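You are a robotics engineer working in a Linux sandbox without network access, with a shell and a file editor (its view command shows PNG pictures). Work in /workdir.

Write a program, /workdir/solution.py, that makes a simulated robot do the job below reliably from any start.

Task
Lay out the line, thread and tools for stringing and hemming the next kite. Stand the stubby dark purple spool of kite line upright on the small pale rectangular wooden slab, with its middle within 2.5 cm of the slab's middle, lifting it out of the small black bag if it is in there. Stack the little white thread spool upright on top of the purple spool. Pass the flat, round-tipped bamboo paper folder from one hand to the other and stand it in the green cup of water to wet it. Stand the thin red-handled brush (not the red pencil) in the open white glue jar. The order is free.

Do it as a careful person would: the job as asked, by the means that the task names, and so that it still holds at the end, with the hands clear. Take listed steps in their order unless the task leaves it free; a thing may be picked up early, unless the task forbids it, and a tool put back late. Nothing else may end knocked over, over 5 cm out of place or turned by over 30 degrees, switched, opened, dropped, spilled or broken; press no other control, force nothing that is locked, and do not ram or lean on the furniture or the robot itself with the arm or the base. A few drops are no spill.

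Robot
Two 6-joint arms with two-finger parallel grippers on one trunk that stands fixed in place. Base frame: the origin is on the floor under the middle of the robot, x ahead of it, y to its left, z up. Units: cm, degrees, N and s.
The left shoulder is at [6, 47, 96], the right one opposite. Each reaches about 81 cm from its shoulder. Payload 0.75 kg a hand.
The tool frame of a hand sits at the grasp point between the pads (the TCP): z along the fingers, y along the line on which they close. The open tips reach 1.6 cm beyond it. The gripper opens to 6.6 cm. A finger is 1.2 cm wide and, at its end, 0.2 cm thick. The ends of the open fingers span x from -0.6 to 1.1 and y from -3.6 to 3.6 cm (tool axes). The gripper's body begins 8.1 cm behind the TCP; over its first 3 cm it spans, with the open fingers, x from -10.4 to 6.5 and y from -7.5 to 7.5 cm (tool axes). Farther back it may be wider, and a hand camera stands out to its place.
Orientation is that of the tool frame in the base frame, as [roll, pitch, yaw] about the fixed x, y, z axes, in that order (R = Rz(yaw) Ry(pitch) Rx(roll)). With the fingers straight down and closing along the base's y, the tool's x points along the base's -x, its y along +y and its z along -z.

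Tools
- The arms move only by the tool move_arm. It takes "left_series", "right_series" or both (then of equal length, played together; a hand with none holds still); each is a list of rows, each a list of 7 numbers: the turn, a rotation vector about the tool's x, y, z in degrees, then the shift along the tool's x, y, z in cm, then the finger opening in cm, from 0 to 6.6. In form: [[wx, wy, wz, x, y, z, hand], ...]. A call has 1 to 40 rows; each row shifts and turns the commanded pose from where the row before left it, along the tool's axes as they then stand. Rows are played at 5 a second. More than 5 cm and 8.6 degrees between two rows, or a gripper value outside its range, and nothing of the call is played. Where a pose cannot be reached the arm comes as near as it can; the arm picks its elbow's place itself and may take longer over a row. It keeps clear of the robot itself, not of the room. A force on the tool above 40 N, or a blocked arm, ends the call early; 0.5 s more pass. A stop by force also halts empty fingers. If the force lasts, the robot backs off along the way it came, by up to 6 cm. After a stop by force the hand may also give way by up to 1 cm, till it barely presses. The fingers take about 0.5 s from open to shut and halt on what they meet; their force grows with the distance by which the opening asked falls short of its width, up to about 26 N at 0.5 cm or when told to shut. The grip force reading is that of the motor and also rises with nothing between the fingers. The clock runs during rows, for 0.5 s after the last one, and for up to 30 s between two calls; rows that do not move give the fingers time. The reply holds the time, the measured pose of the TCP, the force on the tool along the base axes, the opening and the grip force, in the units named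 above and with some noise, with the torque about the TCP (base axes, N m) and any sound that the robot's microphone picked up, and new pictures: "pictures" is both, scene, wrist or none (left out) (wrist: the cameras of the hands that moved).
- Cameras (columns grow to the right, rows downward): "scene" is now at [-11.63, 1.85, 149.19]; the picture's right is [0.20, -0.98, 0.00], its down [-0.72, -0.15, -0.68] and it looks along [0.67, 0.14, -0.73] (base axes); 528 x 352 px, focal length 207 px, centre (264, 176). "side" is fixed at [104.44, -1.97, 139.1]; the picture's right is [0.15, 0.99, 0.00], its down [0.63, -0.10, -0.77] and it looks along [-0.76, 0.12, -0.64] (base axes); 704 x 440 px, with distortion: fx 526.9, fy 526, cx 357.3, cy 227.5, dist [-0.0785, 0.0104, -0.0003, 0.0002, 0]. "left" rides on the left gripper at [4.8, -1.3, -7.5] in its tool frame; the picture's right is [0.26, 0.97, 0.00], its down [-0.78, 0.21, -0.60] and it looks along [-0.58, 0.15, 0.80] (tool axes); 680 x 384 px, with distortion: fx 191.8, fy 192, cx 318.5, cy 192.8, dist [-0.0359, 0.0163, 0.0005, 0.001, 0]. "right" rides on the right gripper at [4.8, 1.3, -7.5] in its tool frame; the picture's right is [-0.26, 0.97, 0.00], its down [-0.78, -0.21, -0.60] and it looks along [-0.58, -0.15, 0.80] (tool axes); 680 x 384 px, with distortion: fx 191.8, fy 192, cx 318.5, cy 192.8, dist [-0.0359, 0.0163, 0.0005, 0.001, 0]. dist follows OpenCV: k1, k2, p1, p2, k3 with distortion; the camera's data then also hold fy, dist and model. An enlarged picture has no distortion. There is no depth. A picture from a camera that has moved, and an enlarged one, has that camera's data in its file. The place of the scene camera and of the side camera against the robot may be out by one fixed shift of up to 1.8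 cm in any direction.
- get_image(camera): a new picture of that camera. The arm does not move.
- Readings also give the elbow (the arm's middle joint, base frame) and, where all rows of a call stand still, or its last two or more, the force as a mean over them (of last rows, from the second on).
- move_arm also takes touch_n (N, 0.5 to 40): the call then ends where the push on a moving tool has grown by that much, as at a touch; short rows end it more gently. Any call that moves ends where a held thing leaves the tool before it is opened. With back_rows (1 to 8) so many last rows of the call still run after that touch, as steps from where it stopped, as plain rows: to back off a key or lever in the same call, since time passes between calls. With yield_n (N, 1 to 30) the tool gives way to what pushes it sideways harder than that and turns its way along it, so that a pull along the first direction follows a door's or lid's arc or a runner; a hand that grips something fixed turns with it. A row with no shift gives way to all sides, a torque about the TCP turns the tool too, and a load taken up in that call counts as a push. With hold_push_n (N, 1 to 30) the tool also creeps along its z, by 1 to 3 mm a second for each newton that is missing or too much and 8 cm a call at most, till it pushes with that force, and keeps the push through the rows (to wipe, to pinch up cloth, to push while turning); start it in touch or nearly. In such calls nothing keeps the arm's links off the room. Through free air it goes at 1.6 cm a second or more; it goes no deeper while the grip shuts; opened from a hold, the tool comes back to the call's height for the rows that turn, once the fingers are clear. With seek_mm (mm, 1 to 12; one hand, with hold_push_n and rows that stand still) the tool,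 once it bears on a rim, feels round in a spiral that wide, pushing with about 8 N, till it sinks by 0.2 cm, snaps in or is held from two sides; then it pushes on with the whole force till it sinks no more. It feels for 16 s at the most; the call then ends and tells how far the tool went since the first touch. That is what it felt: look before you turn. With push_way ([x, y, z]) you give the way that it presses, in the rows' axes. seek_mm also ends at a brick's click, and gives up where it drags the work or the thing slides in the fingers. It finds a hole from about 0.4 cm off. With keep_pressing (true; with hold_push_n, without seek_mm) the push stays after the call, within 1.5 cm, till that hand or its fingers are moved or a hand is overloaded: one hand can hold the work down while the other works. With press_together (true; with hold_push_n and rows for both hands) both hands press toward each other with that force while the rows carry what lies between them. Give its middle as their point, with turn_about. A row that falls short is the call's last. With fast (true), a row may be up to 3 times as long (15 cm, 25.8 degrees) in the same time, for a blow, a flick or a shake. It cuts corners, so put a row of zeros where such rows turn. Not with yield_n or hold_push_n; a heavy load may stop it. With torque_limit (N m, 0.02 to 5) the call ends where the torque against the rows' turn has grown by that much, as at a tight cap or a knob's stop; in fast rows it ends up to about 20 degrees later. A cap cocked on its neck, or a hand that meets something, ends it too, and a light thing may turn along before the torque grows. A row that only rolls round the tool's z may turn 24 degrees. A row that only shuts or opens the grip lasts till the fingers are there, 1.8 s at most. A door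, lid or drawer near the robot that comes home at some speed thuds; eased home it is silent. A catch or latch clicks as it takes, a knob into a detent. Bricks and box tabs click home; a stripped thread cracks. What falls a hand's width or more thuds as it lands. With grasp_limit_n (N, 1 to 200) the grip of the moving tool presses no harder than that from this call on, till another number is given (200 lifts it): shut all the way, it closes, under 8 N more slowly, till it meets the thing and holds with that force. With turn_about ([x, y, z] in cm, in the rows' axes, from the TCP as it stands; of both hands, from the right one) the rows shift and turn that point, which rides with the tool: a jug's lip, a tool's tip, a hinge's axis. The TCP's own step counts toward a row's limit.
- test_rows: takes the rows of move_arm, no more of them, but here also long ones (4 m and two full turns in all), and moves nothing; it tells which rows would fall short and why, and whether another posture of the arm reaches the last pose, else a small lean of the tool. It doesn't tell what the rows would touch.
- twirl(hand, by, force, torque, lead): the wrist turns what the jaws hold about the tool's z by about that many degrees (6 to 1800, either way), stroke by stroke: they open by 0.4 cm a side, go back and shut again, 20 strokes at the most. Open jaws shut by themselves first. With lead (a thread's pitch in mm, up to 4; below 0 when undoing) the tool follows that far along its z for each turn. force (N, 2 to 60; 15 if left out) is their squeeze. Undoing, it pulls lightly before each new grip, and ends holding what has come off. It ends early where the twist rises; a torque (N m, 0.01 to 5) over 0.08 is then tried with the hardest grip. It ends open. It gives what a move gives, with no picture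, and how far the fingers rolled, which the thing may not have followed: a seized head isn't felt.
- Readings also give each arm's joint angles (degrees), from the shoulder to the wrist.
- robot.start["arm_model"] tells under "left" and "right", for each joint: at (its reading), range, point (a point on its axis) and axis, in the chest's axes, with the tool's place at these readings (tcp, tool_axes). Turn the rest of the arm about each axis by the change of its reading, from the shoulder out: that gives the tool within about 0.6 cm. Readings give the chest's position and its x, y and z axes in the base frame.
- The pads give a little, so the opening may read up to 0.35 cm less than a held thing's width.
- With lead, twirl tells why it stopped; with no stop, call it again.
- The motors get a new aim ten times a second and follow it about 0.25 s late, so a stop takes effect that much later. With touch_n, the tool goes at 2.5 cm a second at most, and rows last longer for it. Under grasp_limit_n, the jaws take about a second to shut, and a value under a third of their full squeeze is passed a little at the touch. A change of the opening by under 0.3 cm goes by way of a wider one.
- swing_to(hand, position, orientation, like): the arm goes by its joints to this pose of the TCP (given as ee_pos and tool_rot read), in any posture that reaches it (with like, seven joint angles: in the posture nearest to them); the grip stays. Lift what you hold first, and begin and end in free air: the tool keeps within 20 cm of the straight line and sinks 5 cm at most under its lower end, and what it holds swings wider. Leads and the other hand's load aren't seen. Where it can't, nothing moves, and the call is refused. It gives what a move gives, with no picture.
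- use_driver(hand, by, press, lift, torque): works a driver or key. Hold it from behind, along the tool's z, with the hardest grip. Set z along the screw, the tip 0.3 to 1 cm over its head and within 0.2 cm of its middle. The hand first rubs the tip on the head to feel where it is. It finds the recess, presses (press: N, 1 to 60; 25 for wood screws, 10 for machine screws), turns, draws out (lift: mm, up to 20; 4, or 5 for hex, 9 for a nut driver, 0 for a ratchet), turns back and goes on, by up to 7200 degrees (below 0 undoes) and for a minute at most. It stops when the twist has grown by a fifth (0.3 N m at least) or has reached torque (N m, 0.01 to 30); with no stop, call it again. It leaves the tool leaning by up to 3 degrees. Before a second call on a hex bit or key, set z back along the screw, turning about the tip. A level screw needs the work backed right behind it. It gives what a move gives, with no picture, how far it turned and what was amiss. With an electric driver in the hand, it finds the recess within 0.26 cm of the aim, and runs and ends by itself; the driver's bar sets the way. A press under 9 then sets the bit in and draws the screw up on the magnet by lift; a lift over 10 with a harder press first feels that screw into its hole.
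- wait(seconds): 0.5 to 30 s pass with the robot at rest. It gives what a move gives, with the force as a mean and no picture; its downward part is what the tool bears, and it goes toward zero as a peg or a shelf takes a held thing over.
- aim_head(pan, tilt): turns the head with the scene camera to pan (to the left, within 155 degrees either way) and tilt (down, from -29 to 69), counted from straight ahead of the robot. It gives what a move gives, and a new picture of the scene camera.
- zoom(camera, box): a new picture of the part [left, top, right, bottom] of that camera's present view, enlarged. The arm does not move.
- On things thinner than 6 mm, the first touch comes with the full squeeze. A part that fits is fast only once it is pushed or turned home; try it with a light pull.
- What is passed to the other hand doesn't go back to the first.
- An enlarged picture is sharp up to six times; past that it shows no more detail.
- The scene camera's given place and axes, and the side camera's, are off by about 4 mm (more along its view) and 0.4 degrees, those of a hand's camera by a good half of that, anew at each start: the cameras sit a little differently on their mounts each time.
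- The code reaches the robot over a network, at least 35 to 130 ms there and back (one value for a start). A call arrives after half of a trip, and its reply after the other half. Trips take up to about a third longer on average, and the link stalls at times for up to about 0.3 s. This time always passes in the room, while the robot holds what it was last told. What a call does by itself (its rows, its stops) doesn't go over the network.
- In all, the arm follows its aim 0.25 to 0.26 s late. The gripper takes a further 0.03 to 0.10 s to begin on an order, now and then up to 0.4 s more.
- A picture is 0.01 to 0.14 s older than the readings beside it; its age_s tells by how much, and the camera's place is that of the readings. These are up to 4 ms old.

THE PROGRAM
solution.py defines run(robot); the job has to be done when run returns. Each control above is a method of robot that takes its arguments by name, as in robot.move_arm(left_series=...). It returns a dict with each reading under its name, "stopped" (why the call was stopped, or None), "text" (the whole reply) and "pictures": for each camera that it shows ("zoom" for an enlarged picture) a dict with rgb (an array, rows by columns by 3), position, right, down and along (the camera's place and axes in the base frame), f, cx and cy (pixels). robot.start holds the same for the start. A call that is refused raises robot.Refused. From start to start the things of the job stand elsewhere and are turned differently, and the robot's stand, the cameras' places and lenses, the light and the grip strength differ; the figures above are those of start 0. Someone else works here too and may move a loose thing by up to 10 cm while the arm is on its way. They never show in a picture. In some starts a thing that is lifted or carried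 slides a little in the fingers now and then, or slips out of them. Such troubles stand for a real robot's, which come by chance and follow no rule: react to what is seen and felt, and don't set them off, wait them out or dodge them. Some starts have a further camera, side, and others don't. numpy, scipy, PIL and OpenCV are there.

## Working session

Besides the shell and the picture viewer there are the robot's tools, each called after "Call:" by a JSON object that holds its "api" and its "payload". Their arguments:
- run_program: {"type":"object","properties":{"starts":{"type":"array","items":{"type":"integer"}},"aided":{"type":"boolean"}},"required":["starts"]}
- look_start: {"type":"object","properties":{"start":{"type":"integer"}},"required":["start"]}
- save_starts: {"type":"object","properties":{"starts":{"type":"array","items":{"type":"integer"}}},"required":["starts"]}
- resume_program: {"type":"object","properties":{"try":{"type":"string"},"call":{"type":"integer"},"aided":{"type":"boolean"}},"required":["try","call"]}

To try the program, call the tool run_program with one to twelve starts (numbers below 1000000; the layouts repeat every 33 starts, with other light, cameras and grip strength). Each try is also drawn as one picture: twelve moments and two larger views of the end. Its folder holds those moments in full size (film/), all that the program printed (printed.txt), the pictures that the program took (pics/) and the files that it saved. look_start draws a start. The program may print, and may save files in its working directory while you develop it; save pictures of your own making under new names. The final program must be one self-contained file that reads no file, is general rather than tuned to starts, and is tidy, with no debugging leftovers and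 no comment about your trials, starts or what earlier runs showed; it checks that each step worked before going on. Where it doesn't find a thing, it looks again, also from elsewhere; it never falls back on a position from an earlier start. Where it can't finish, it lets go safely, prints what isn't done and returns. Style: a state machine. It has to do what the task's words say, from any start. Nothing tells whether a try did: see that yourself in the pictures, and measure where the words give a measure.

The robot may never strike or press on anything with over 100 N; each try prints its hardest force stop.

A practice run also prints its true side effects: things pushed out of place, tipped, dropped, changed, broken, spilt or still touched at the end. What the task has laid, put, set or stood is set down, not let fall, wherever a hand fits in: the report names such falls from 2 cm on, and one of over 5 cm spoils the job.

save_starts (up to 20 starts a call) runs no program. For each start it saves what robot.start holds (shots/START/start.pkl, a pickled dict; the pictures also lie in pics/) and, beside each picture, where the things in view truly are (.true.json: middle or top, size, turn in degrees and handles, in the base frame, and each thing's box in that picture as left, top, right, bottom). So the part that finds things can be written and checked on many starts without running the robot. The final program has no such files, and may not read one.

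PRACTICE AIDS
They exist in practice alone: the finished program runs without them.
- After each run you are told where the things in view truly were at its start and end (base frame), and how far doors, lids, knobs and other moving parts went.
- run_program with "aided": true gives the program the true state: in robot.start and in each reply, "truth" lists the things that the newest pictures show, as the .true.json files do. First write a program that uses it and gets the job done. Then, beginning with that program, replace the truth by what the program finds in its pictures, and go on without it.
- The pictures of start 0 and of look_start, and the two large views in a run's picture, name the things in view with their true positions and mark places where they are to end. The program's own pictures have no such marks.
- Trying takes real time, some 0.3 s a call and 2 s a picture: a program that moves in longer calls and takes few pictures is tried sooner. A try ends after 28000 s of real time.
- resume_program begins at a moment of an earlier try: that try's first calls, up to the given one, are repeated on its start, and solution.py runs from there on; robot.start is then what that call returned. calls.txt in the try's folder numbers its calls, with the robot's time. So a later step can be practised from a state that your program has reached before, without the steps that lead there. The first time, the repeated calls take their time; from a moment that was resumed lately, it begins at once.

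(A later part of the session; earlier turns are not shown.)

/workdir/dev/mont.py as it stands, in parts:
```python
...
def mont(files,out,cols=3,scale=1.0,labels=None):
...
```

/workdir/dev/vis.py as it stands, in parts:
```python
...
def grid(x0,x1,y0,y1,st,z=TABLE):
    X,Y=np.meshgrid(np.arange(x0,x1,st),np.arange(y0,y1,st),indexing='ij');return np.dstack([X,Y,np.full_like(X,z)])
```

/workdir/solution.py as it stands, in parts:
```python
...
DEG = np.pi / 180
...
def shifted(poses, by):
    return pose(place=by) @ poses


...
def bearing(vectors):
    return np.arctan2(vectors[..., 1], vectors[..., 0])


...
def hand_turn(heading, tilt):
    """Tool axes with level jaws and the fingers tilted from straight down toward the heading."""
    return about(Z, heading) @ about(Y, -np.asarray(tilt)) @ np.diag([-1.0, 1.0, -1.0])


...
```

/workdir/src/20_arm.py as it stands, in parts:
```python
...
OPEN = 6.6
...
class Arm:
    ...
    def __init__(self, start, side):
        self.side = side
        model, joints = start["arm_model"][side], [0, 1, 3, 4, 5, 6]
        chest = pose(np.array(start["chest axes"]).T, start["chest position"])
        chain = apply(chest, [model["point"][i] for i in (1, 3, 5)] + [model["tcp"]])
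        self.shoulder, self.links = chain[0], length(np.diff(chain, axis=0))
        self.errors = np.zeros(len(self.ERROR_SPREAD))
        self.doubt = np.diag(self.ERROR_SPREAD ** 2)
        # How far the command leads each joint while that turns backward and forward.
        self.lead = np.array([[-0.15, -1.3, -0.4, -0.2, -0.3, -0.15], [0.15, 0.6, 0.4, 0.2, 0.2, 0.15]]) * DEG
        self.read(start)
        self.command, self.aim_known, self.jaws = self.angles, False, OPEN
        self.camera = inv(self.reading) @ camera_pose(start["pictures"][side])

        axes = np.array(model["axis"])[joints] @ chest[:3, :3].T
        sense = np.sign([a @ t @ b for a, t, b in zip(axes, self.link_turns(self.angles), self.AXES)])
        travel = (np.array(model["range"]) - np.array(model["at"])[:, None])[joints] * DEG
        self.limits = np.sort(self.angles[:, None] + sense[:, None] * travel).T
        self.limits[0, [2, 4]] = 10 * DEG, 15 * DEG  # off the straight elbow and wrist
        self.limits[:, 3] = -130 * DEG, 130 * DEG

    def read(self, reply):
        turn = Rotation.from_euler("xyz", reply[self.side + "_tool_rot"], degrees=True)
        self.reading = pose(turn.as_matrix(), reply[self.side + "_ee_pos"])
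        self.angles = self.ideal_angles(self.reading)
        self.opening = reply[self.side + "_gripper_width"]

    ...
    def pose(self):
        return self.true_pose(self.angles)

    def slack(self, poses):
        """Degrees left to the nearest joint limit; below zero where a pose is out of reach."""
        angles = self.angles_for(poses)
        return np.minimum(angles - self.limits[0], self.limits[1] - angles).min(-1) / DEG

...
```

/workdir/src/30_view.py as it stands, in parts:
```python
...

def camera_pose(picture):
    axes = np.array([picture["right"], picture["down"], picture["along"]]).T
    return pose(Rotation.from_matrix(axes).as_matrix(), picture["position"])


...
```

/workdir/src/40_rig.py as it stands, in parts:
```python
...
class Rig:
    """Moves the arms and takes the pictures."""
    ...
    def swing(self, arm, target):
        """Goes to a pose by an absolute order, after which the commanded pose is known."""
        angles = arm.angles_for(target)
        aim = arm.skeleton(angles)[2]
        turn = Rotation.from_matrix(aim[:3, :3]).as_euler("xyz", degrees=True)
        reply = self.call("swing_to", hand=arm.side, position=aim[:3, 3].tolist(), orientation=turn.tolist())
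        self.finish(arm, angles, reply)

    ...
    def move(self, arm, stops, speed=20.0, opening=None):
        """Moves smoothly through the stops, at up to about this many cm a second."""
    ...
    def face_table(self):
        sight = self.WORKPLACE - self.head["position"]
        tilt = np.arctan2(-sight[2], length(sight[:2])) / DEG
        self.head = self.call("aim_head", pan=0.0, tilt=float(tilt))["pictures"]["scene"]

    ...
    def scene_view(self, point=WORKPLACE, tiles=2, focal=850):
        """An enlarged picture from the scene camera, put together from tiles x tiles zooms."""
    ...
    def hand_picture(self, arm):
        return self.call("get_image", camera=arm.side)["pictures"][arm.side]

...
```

```bash
cd /workdir && cat src/40_rig.py dev/rec.py dev/exp_touch.py dev/mont.py dev/summ.py
```

```text
# ---------------------------------------------------------------- the robot

class Setback(Exception):
    """A step did not work out; the job looks afresh and tries again."""


def between(arm, start, end):
    """Poses on a straight line, turned as the joints would turn the tool on their own way."""
    a, b = arm.angles_for(start), arm.angles_for(end)
    count = int(max(length(end[:3, 3] - start[:3, 3]) / 1.5, np.abs(b - a).max() / (5 * DEG))) + 2
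    share = np.linspace(0, 1, count)[1:, None]
    poses = arm.true_pose(a + share * (b - a))
    poses[:, :3, 3] = start[:3, 3] + share * (end[:3, 3] - start[:3, 3])
    return poses


def route(arm, stops):
    """The poses from where the hand is through all the stops."""
    stops = [arm.pose, *stops]
    return np.concatenate([between(arm, a, b) for a, b in zip(stops, stops[1:])])


class Rig:
    """Moves the arms and takes the pictures."""

    WORKPLACE = np.array([43.0, 5.0, TABLE])

    def __init__(self, robot):
        self.robot = robot
        self.arms = {side: Arm(robot.start, side) for side in SIDES}
        self.head = robot.start["pictures"]["scene"]
        self.head_error = np.zeros(3)
        self.table = None
        self.wood = {}

    def call(self, control, **arguments):
        try:
            reply = getattr(self.robot, control)(**arguments)
        except self.robot.Refused as refusal:
            raise Setback(f"{control} was refused: {refusal}") from refusal
        if "left_ee_pos" in reply:
            for arm in self.arms.values():
                arm.read(reply)
        return reply

    def swing(self, arm, target):
        """Goes to a pose by an absolute order, after which the commanded pose is known."""
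        angles = arm.angles_for(target)
        aim = arm.skeleton(angles)[2]
        turn = Rotation.from_matrix(aim[:3, :3]).as_euler("xyz", degrees=True)
        reply = self.call("swing_to", hand=arm.side, position=aim[:3, 3].tolist(), orientation=turn.tolist())
        self.finish(arm, angles, reply)

    def finish(self, arm, command, reply):
        arm.aim_known = not reply["stopped"]
        arm.command = command if arm.aim_known else arm.angles
        if reply["stopped"]:
            raise Setback(f"the {arm.side} arm was stopped: {reply['stopped']}")

    def play(self, arm, commands, openings):
        """Plays joint commands as rows of move_arm."""
        for first in range(0, len(commands), 40):
            part = commands[first:first + 40]
            aims = arm.skeleton(np.vstack([arm.command, part]))[2]
            steps = inv(aims[:-1]) @ aims[1:]
            rows = np.c_[rotvec(steps[:, :3, :3]) / DEG, steps[:, :3, 3], openings[first:first + 40]]
            arm.jaws, known = rows[-1, 6], arm.aim_known
            self.finish(arm, part[-1], self.call("move_arm", **{arm.side + "_series": rows.round(5).tolist()}))
            arm.aim_known = known

    def move(self, arm, stops, speed=20.0, opening=None):
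        """Moves smoothly through the stops, at up to about this many cm a second."""
        path = np.concatenate([[arm.pose], route(arm, stops)])
        angles, steps = arm.angles_for(path), inv(path[:-1]) @ path[1:]
        turning = min(7.0, 1.5 + speed * 0.4) * DEG
        rows = np.max([length(steps[:, :3, 3]) / (speed / 5), length(rotvec(steps[:, :3, :3])) / turning,
                       np.abs(np.diff(angles, axis=0)).max(1) / (1.3 * turning)], 0)
        due = np.r_[0, np.cumsum(rows + 1e-6)]
        count = np.arange(int(np.ceil(due[-1] + 1.8)))
        pace = np.minimum(1, np.minimum((count + 1) / 2, (count[::-1] + 0.7) / 3))
        times = np.r_[np.cumsum(pace) / pace.sum(), 1] * due[-1]
        wanted = np.stack([np.interp(times, due, joint) for joint in angles.T], 1)
        before = arm.angles
        self.play(arm, arm.commands_along(wanted), np.full(len(wanted), arm.jaws if opening is None else opening))
        if arm.aim_known:
            arm.learn_friction(wanted[-1], arm.angles - before)

    def settle(self, arm, target, within=0.12):
        """Nudges the hand till it is on the target; gives how far off it stays."""
        for _ in range(2):
            if within < length(arm.pose[:3, 3] - target[:3, 3]) < 1.2:
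                self.move(arm, [target], speed=3)
        return length(arm.pose[:3, 3] - target[:3, 3])

    def grip(self, arm, *openings):
        """Sets the jaws to each opening in turn while the arm stands still."""
        self.play(arm, np.tile(arm.command, (len(openings), 1)), np.clip(openings, 0, OPEN))

    def face_table(self):
        sight = self.WORKPLACE - self.head["position"]
        tilt = np.arctan2(-sight[2], length(sight[:2])) / DEG
        self.head = self.call("aim_head", pan=0.0, tilt=float(tilt))["pictures"]["scene"]

    def prepare(self, view, camera):
        """Marks what the arms hide in a view and finds the table's colour in it."""
        for arm in self.arms.values():
            parts = hand_parts(arm.opening)
            for part in parts[:4] if camera == arm.side else parts:
                view.cover(apply(arm.pose, part))
            if camera != arm.side:
                elbow, wrist, _ = arm.skeleton(arm.angles)
                girth = lattice(*[[-3.5, 3.5]] * 3)
                view.cover(np.vstack([arm.shoulder + girth, elbow + girth]))
                view.cover(np.vstack([elbow + girth, wrist + girth]))
        if self.table:
            wood = self.table.colour_in(view)
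            view.wood = self.wood[camera] = self.wood.get(camera, self.wood.get("scene")) if wood is None else wood
        return view

    def scene_view(self, point=WORKPLACE, tiles=2, focal=850):
        """An enlarged picture from the scene camera, put together from tiles x tiles zooms."""
        size = np.array(self.head["rgb"].shape[1::-1])
        span = np.round(size / np.gcd(*size) * np.ceil(np.gcd(*size) * self.head["f"] / focal))
        middle = View(self.head, camera_pose(self.head)).project(point + self.head_error)
        corner = np.clip(np.round(middle - span * tiles / 2), 0, size - span * tiles)

        def tile(column, row):
            low = corner + span * [column, row]
            return self.call("zoom", camera="scene", box=[int(v) for v in (*low, *(low + span))])["pictures"]["zoom"]

        grid = [[tile(column, row) for column in range(tiles)] for row in range(tiles)]
        picture = dict(grid[0][0], rgb=np.vstack([np.hstack([t["rgb"] for t in row]) for row in grid]))
        return self.prepare(View(picture, shifted(camera_pose(picture), -self.head_error)), "scene")

    def hand_picture(self, arm):
        return self.call("get_image", camera=arm.side)["pictures"][arm.side]

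    def hand_view(self, arm, picture=None):
        """A picture from a hand's camera, by which the arm also learns where it really is."""
        view = self.prepare(View(picture or self.hand_picture(arm), arm.pose @ arm.camera), arm.side)
        located = self.table.locate(view)
        if located:
            arm.learn(*located)
            view.pose = arm.pose @ arm.camera
        return view




# ---- development recorder
import pickle as _pickle, time as _time, traceback as _tb
class _Rec:
    def __init__(s, robot):
        s._r = robot; s.start = robot.start; s.Refused = robot.Refused; s.log = []
    def __getattr__(s, name):
        def f(**k):
            try: r = getattr(s._r, name)(**k)
            except s.Refused as e:
                s.log.append((name, k, str(e))); raise
            s.log.append((name, k, r)); return r
        return f
_run = run
def run(robot):
    rec = _Rec(robot)
    try: _run(rec)
    except Exception: print(_tb.format_exc())
    _pickle.dump((robot.start, rec.log, globals().get('_EXTRA')), open('log.pkl', 'wb'))
_EXTRA=[]
PARK={'left':pose(hand_turn(-75*DEG,25*DEG),[38,42,100]),'right':pose(hand_turn(80*DEG,25*DEG),[42,-37,100])}
def boot(robot):
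    rig=Rig(robot);pics={}
    for s,a in rig.arms.items(): rig.swing(a,PARK[s])
    rig.face_table()
    v=rig.scene_view();rig.table=TableMap(v);rig.prepare(v,'scene');V=[v]
    for s,a in rig.arms.items():
        p=rig.hand_picture(a)
        e=mount_error([View(p,a.camera),View(robot.start['pictures'][s],a.camera)]);a.camera=shifted(a.camera,e)
        V.append(rig.hand_view(a,p))
    return rig,V
def run(robot):
    np.set_printoptions(precision=2,suppress=True,linewidth=200,sign=' ',floatmode='fixed')
    out=open('out.txt','w')
    rig,V=boot(robot)
    for s,h,xy in(('left',-60,[36,18]),('right',50,[31,-17])):
        a=rig.arms[s]
        for t in(0,35,-25):
            R=hand_turn(h*DEG,t*DEG)
            low=-min((R@[x,0,1.6])[2] for x in(-.13,.9))
            G=pose(R,[*xy,TABLE+low])
            if a.slack(G)<2: print(s,t,'unreach',a.slack(G),file=out);continue
            for dz in(9,4,.7,.4,.2,0,-.2,-.4,4):
                T=shifted(G,Z*dz)
                try: rig.move(a,[T],20 if dz>5 else 5,opening=2.5)
                except Setback as e: print(e,file=out);break
                pre=a.pose;r=robot.log[-1][2]
                v=rig.prepare(View(rig.hand_picture(a),a.pose@a.camera),s);loc=rig.table.locate(v)
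                if loc and dz>3:a.learn(*loc)
                print(s,t,'%5.1f'%dz,'track',difference(pre,T)[:3],'meas',difference(loc[0]@inv(a.camera),T)*[1,1,1,57,57,57] if loc else None,r[s+'_ft_force'],a.lead[:,1:3].T.ravel()/DEG,file=out)
        rig.move(a,[shifted(a.pose,Z*12),PARK[s]],opening=OPEN)
    out.close()
import sys,cv2,numpy as np
def mont(files,out,cols=3,scale=1.0,labels=None):
    ims=[]
    for i,f in enumerate(files):
        im=cv2.imread(f) if isinstance(f,str) else f.copy()
        if scale!=1: im=cv2.resize(im,None,fx=scale,fy=scale,interpolation=cv2.INTER_AREA if scale<1 else cv2.INTER_CUBIC)
        if labels: cv2.putText(im,str(labels[i]),(4,16),0,0.5,(0,255,255),1)
        ims.append(im)
    h=max(i.shape[0] for i in ims);w=max(i.shape[1] for i in ims)
    rows=(len(ims)+cols-1)//cols
    M=np.zeros((rows*h,cols*w,3),np.uint8)
    for i,im in enumerate(ims):
        M[i//cols*h:i//cols*h+im.shape[0],i%cols*w:i%cols*w+im.shape[1]]=im
    cv2.imwrite(out,M)
import pickle,json,glob,os,sys
import numpy as np
def truth(s):
    T={}
    for f in glob.glob(f'/workdir/shots/{s}/pics/*.true.json'):
        for t in json.load(open(f))['things']:
            T.setdefault(t['name'],t)
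    return T
if __name__=='__main__':
  for s in sorted(int(x) for x in os.listdir('/workdir/shots')):
    d=pickle.load(open(f'/workdir/shots/{s}/start.pkl','rb'))
    T=truth(s)
    print('==',s,list(d['pictures']),d['left_ee_pos'],d['right_ee_pos'],d['chest position'],d['head pan, tilt'],d['pictures']['scene']['position'],d['pictures']['scene']['f'], d['pictures'].get('side',{}).get('position'),d['pictures'].get('side',{}).get('f'), d['pictures']['left']['f'])
    for n,t in T.items():
        print('   ',n,t['centre'],t.get('size'),t.get('yaw'),t.get('tilt'),t.get('foot_top_z'),t.get('top_z'))
```

```bash
cd /workdir && ls runs/005_start2 runs/005_start2/pics | head -80; cat runs/005_start2/calls.txt | head -20; cat shots/0/pics/000_scene.true.json | head -60
```

```text
runs/005_start2:
calls.txt
film
film.png
log.pkl
out.txt
pics
printed.txt
solution.py

runs/005_start2/pics:
000_left.json
000_left.png
000_right.json
000_right.png
000_scene.json
000_scene.png
000_side.json
000_side.png
003_scene.json
003_scene.png
004_zoom.json
004_zoom.png
005_zoom.json
005_zoom.png
006_zoom.json
006_zoom.png
007_zoom.json
007_zoom.png
008_left.json
008_left.png
009_right.json
009_right.png
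011_left.json
011_left.png
014_left.json
014_left.png
016_left.json
016_left.png
018_left.json
018_left.png
021_left.json
021_left.png
023_left.json
023_left.png
025_left.json
025_left.png
027_left.json
027_left.png
030_left.json
030_left.png
032_left.json
032_left.png
035_left.json
035_left.png
037_left.json
037_left.png
039_left.json
039_left.png
042_left.json
042_left.png
044_left.json
044_left.png
046_left.json
046_left.png
049_left.json
049_left.png
051_left.json
051_left.png
055_right.json
055_right.png
058_right.json
058_right.png
060_right.json
060_right.png
062_right.json
062_right.png
065_right.json
065_right.png
067_right.json
1 2.6 s swing_to
2 4.3 s swing_to
3 5.5 s aim_head
4 5.6 s zoom
5 5.8 s zoom
6 5.9 s zoom
7 6.0 s zoom
8 6.3 s get_image
9 6.7 s get_image
10 9.9 s move_arm
11 10.1 s get_image
12 12.2 s move_arm
13 12.4 s get_image
14 14.4 s move_arm
15 14.6 s get_image
16 16.2 s move_arm
17 16.3 s get_image
18 17.7 s move_arm
19 17.8 s get_image
20 19.2 s move_arm
{"time_s": 0.0, "things": [{"name": "line spool", "centre": [58.4, -15.4, 73.8], "size": [4.2, 4.2, 4.0], "yaw": -19.0, "tilt": 0, "foot_top_z": [71.8, 75.8], "box": [324, 176, 335, 188]}, {"name": "dye sample board", "centre": [48.3, 2.1, 72.2], "size": [11.0, 16.0, 0.9], "yaw": 12.0, "tilt": 0, "foot_top_z": [71.8, 72.7], "box": [272, 184, 309, 205]}, {"name": "thread spool", "centre": [33.9, -7.1, 73.9], "size": [2.8, 2.8, 4.3], "yaw": 176.0, "tilt": 0, "foot_top_z": [71.8, 76.1], "box": [304, 218, 312, 229]}, {"name": "bamboo paper folder", "centre": [42.7, -18.9, 72.1], "size": [14.9, 2.2, 0.7], "yaw": -135.0, "tilt": 0, "foot_top_z": [71.8, 72.5], "box": [323, 200, 350, 226]}, {"name": "rinse cup", "centre": [43.4, 23.3, 76.1], "size": [7.8, 7.6, 8.5], "yaw": 117.0, "tilt": 0, "foot_top_z":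 [71.8, 80.3], "box": [232, 177, 250, 201]}, {"name": "glue brush", "centre": [33.6, 12.5, 72.1], "size": [17.3, 1.3, 0.7], "yaw": -102.0, "tilt": 0, "foot_top_z": [71.8, 72.5], "box": [242, 210, 280, 226]}, {"name": "glue jar", "centre": [57.7, 26.7, 76.4], "size": [6.8, 6.7, 9.2], "yaw": 142.0, "tilt": 0, "foot_top_z": [71.8, 81.0], "box": [236, 155, 250, 177]}, {"name": "paper offcut", "centre": [58.5, -10.8, 72.0], "corners": [[61.1, -11.0, 71.8], [61.8, -9.5, 71.8], [54.9, -9.4, 71.8], [56.0, -12.0, 71.8]], "top_z": 72.4, "own_corners": [[54.9, -9.4, 71.8], [56.0, -12.0, 71.8], [59.4, -12.3, 72.1], [61.8, -9.5, 71.8]], "lies_open": 1.0, "box": [315, 178, 322, 188]}, {"name": "small open bag", "centre": [60.5, -17.8, 73.4], "corners": [[64.9, -13.2, 75.5], [57.8, -12.5, 74.0], [55.2, -21.6, 73.7], [63.4, -23.8, 74.9]], "top_z": 76.8, "box": [321, 167, 348, 190]}]}
```

View /workdir/start0/pics/000_side.png

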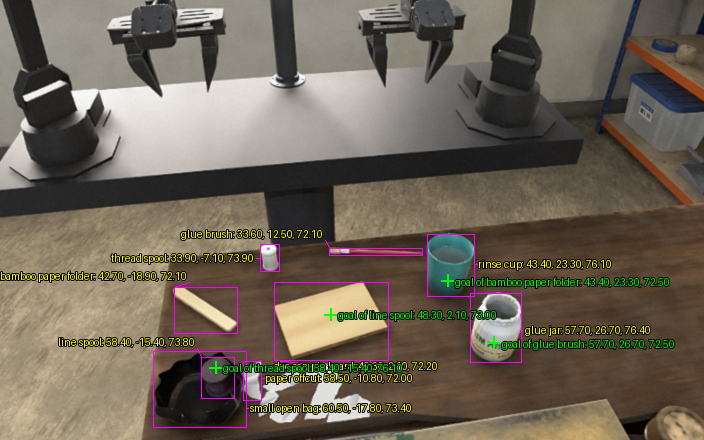

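```bash
cd /workdir && python3 -c "
import sys;sys.path.insert(0,'dev')
from mont import mont
import cv2,numpy as np
for s in (2,35):
    d=f'runs/005_start{s}/pics/'
    z=[cv2.imread(d+f'00{i}_zoom.png') for i in (4,5,6,7)]
    Z=np.vstack([np.hstack(z[:2]),np.hstack(z[2:])])
    W=np.vstack([cv2.imread(d+'008_left.png'),cv2.imread(d+'009_right.png')])
    mont([Z,W],f'/tmp/park{s}.png',2)
    print(Z.shape)
"
```

```text
(704, 1056, 3)[ WARN:0@0.103] global loadsave.cpp:275 findDecoder imread_('runs/005_start35/pics/004_zoom.png'): can't open/read file: check file path/integrity
Traceback (most recent call last):
  File "<string>", line 8, in <module>
    Z=np.vstack([np.hstack(z[:2]),np.hstack(z[2:])])
                 ~~~~~~~~~^^^^^^^
ValueError: all the input arrays must have same number of dimensions, but the array at index 0 has 1 dimension(s) and the array at index 1 has 3 dimension(s)
```

View /tmp/park2.png

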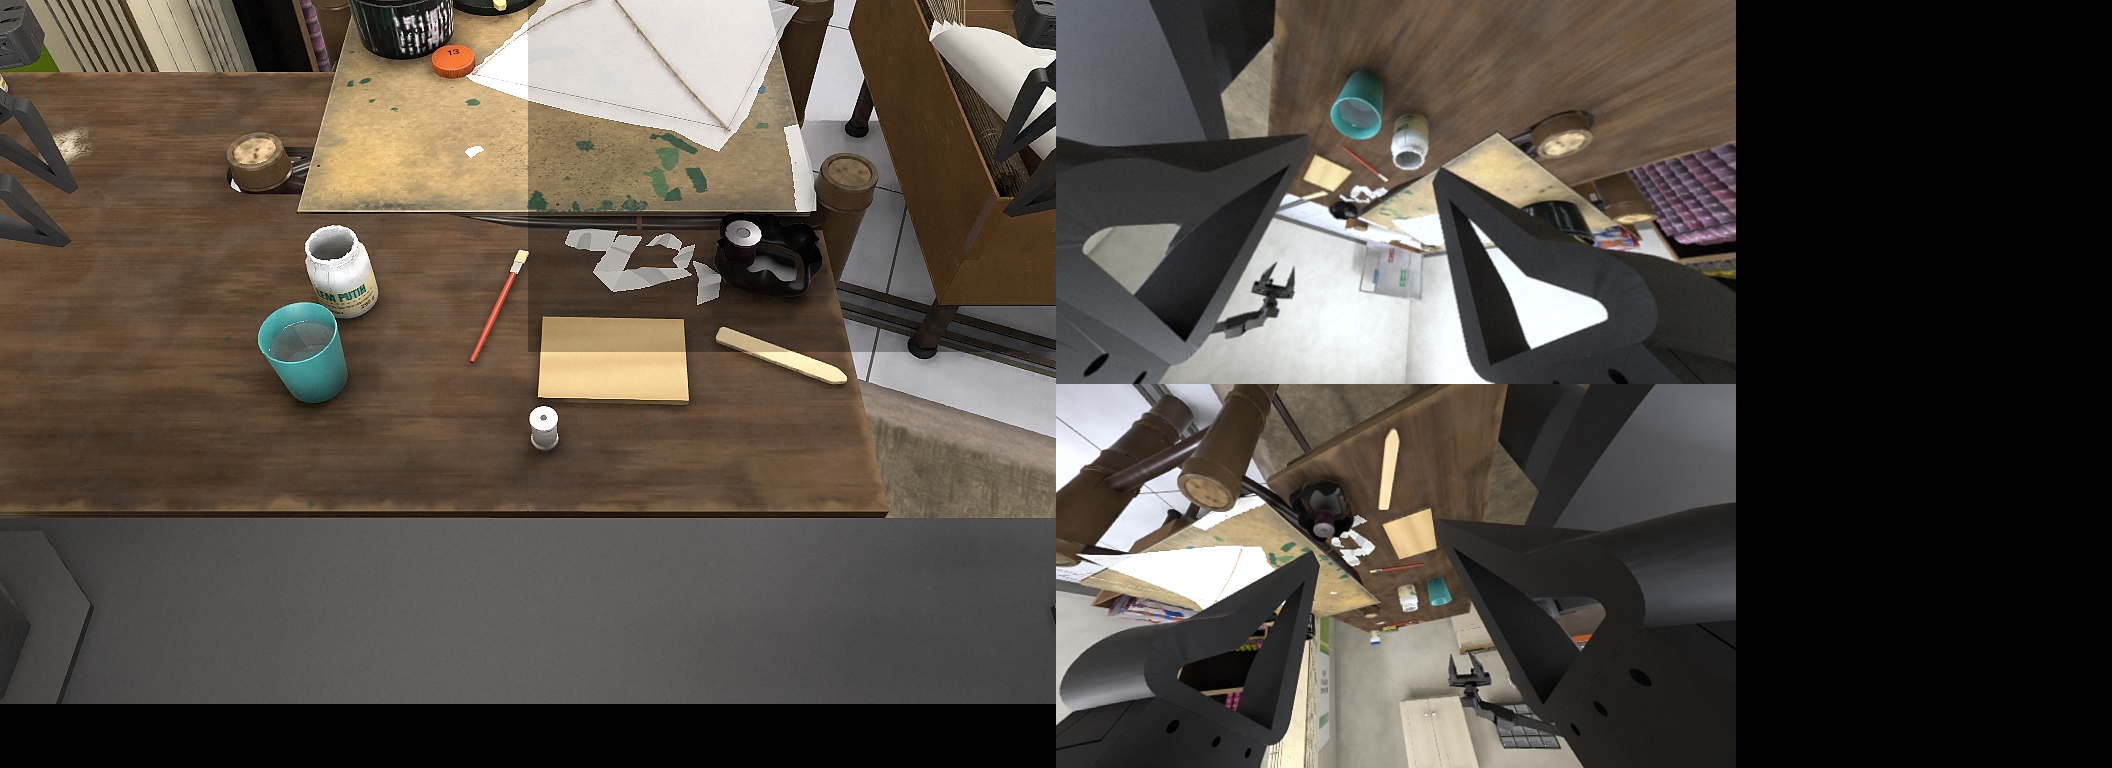

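```bash
cd /workdir && python3 - <<'E'
import re
p='src/40_rig.py';s=open(p).read()
s=s.replace('''picture = dict(grid[0][0], rgb=np.vstack([np.hstack([t["rgb"] for t in row]) for row in grid]))''','''picture = dict(grid[0][0], rgb=stitch([stitch([t["rgb"] for t in row], 1) for row in grid], 0))''')
open(p,'w').write(s)
p='src/30_view.py';s=open(p).read()
s=s.replace('''def camera_pose(picture):''','''def stitch(images, axis):
    """Joins neighbouring pictures, evening out their exposures at the seams."""
    whole = np.float32(images[0])
    for image in map(np.float32, images[1:]):
        gain = np.median((whole.take(-1, axis) + 1) / (image.take(0, axis) + 1), 0)
        whole = np.concatenate([whole, image * gain], axis)
    return whole


def camera_pose(picture):''')
open(p,'w').write(s)
p='src/20_arm.py';s=open(p).read()
s=s.replace("[[-0.15, -1.3, -0.4, -0.2, -0.3, -0.15], [0.15, 0.6, 0.4, 0.2, 0.2, 0.15]]","[[-0.15, -1.8, -0.45, -0.2, -0.3, -0.15], [0.15, -0.2, 0.2, 0.2, 0.2, 0.15]]")
open(p,'w').write(s)
E
cat > dev/exp_data.py <<'E'
_EXTRA=[]
PARK={'left':pose(hand_turn(-75*DEG,20*DEG),[38,42,100]),'right':pose(hand_turn(70*DEG,20*DEG),[42,-37,100])}
_fin=Rig.finish
def _finish(self,arm,command,reply):
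    _EXTRA.append((arm.side,command.copy(),arm.angles.copy(),arm.lead.copy()));_fin(self,arm,command,reply)
Rig.finish=_finish
def run(robot):
    rig=Rig(robot)
    for s,a in rig.arms.items(): rig.swing(a,PARK[s])
    rig.face_table()
    v=rig.scene_view()
    for s,a in rig.arms.items(): rig.hand_picture(a)
    T={}
    for r in [robot.start]+[l[2] for l in robot.log]:
        for t in r.get('truth',[]): T[t['name']]=t
    rig.scene_view(np.array(T['line spool']['centre']),1,1240)
    for s,names in(('right',['line spool','dye sample board','thread spool','bamboo paper folder']),('left',['glue brush','rinse cup','glue jar'])):
        a=rig.arms[s]
        for n in names:
            p=np.array(T[n]['centre']);p[2]=T[n]['foot_top_z'][1]
            h=bearing(p-a.shoulder)
            for t in(0,10,20,30,40,50):
                R=hand_turn(h,t*DEG)
                H=pose(R,p-R[:,2]*9)
                if a.slack(H)>5 and a.slack(pose(R,p))>3:break
            up=lambda P:shifted(P,Z*max(0,87-P[2,3]))
            try:
                rig.move(a,[up(a.pose),up(H),H],25,opening=OPEN if 'spool' in n else 4.5)
            except Setback as e: print(e)
            rig.hand_picture(a)
        if s=='right':rig.move(a,[up(a.pose),PARK[s]],25)
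E
cat src/[1-4]*.py dev/exp_data.py dev/rec.py > solution.py; python3 -c "
import pickle
d=pickle.load(open('runs/004_start0/log.pkl','rb'))
print(type(d[0]['truth']),d[0]['truth'][:1] if isinstance(d[0]['truth'],list) else d[0]['truth'].keys())
print([(l[0],len(l[2].get('truth',[]))) for l in d[1][:14]])"
```

```text
<class 'list'> [{'name': 'line spool', 'centre': [58.4, -15.4, 73.8], 'size': [4.2, 4.2, 4.0], 'yaw': -19.0, 'tilt': 0, 'foot_top_z': [71.8, 75.8]}]
[('move_arm', 7), ('move_arm', 7), ('aim_head', 7), ('zoom', 7), ('zoom', 7), ('zoom', 7), ('zoom', 7), ('zoom', 7), ('zoom', 7), ('zoom', 7), ('move_arm', 14), ('move_arm', 14), ('move_arm', 14), ('move_arm', 14)]
```

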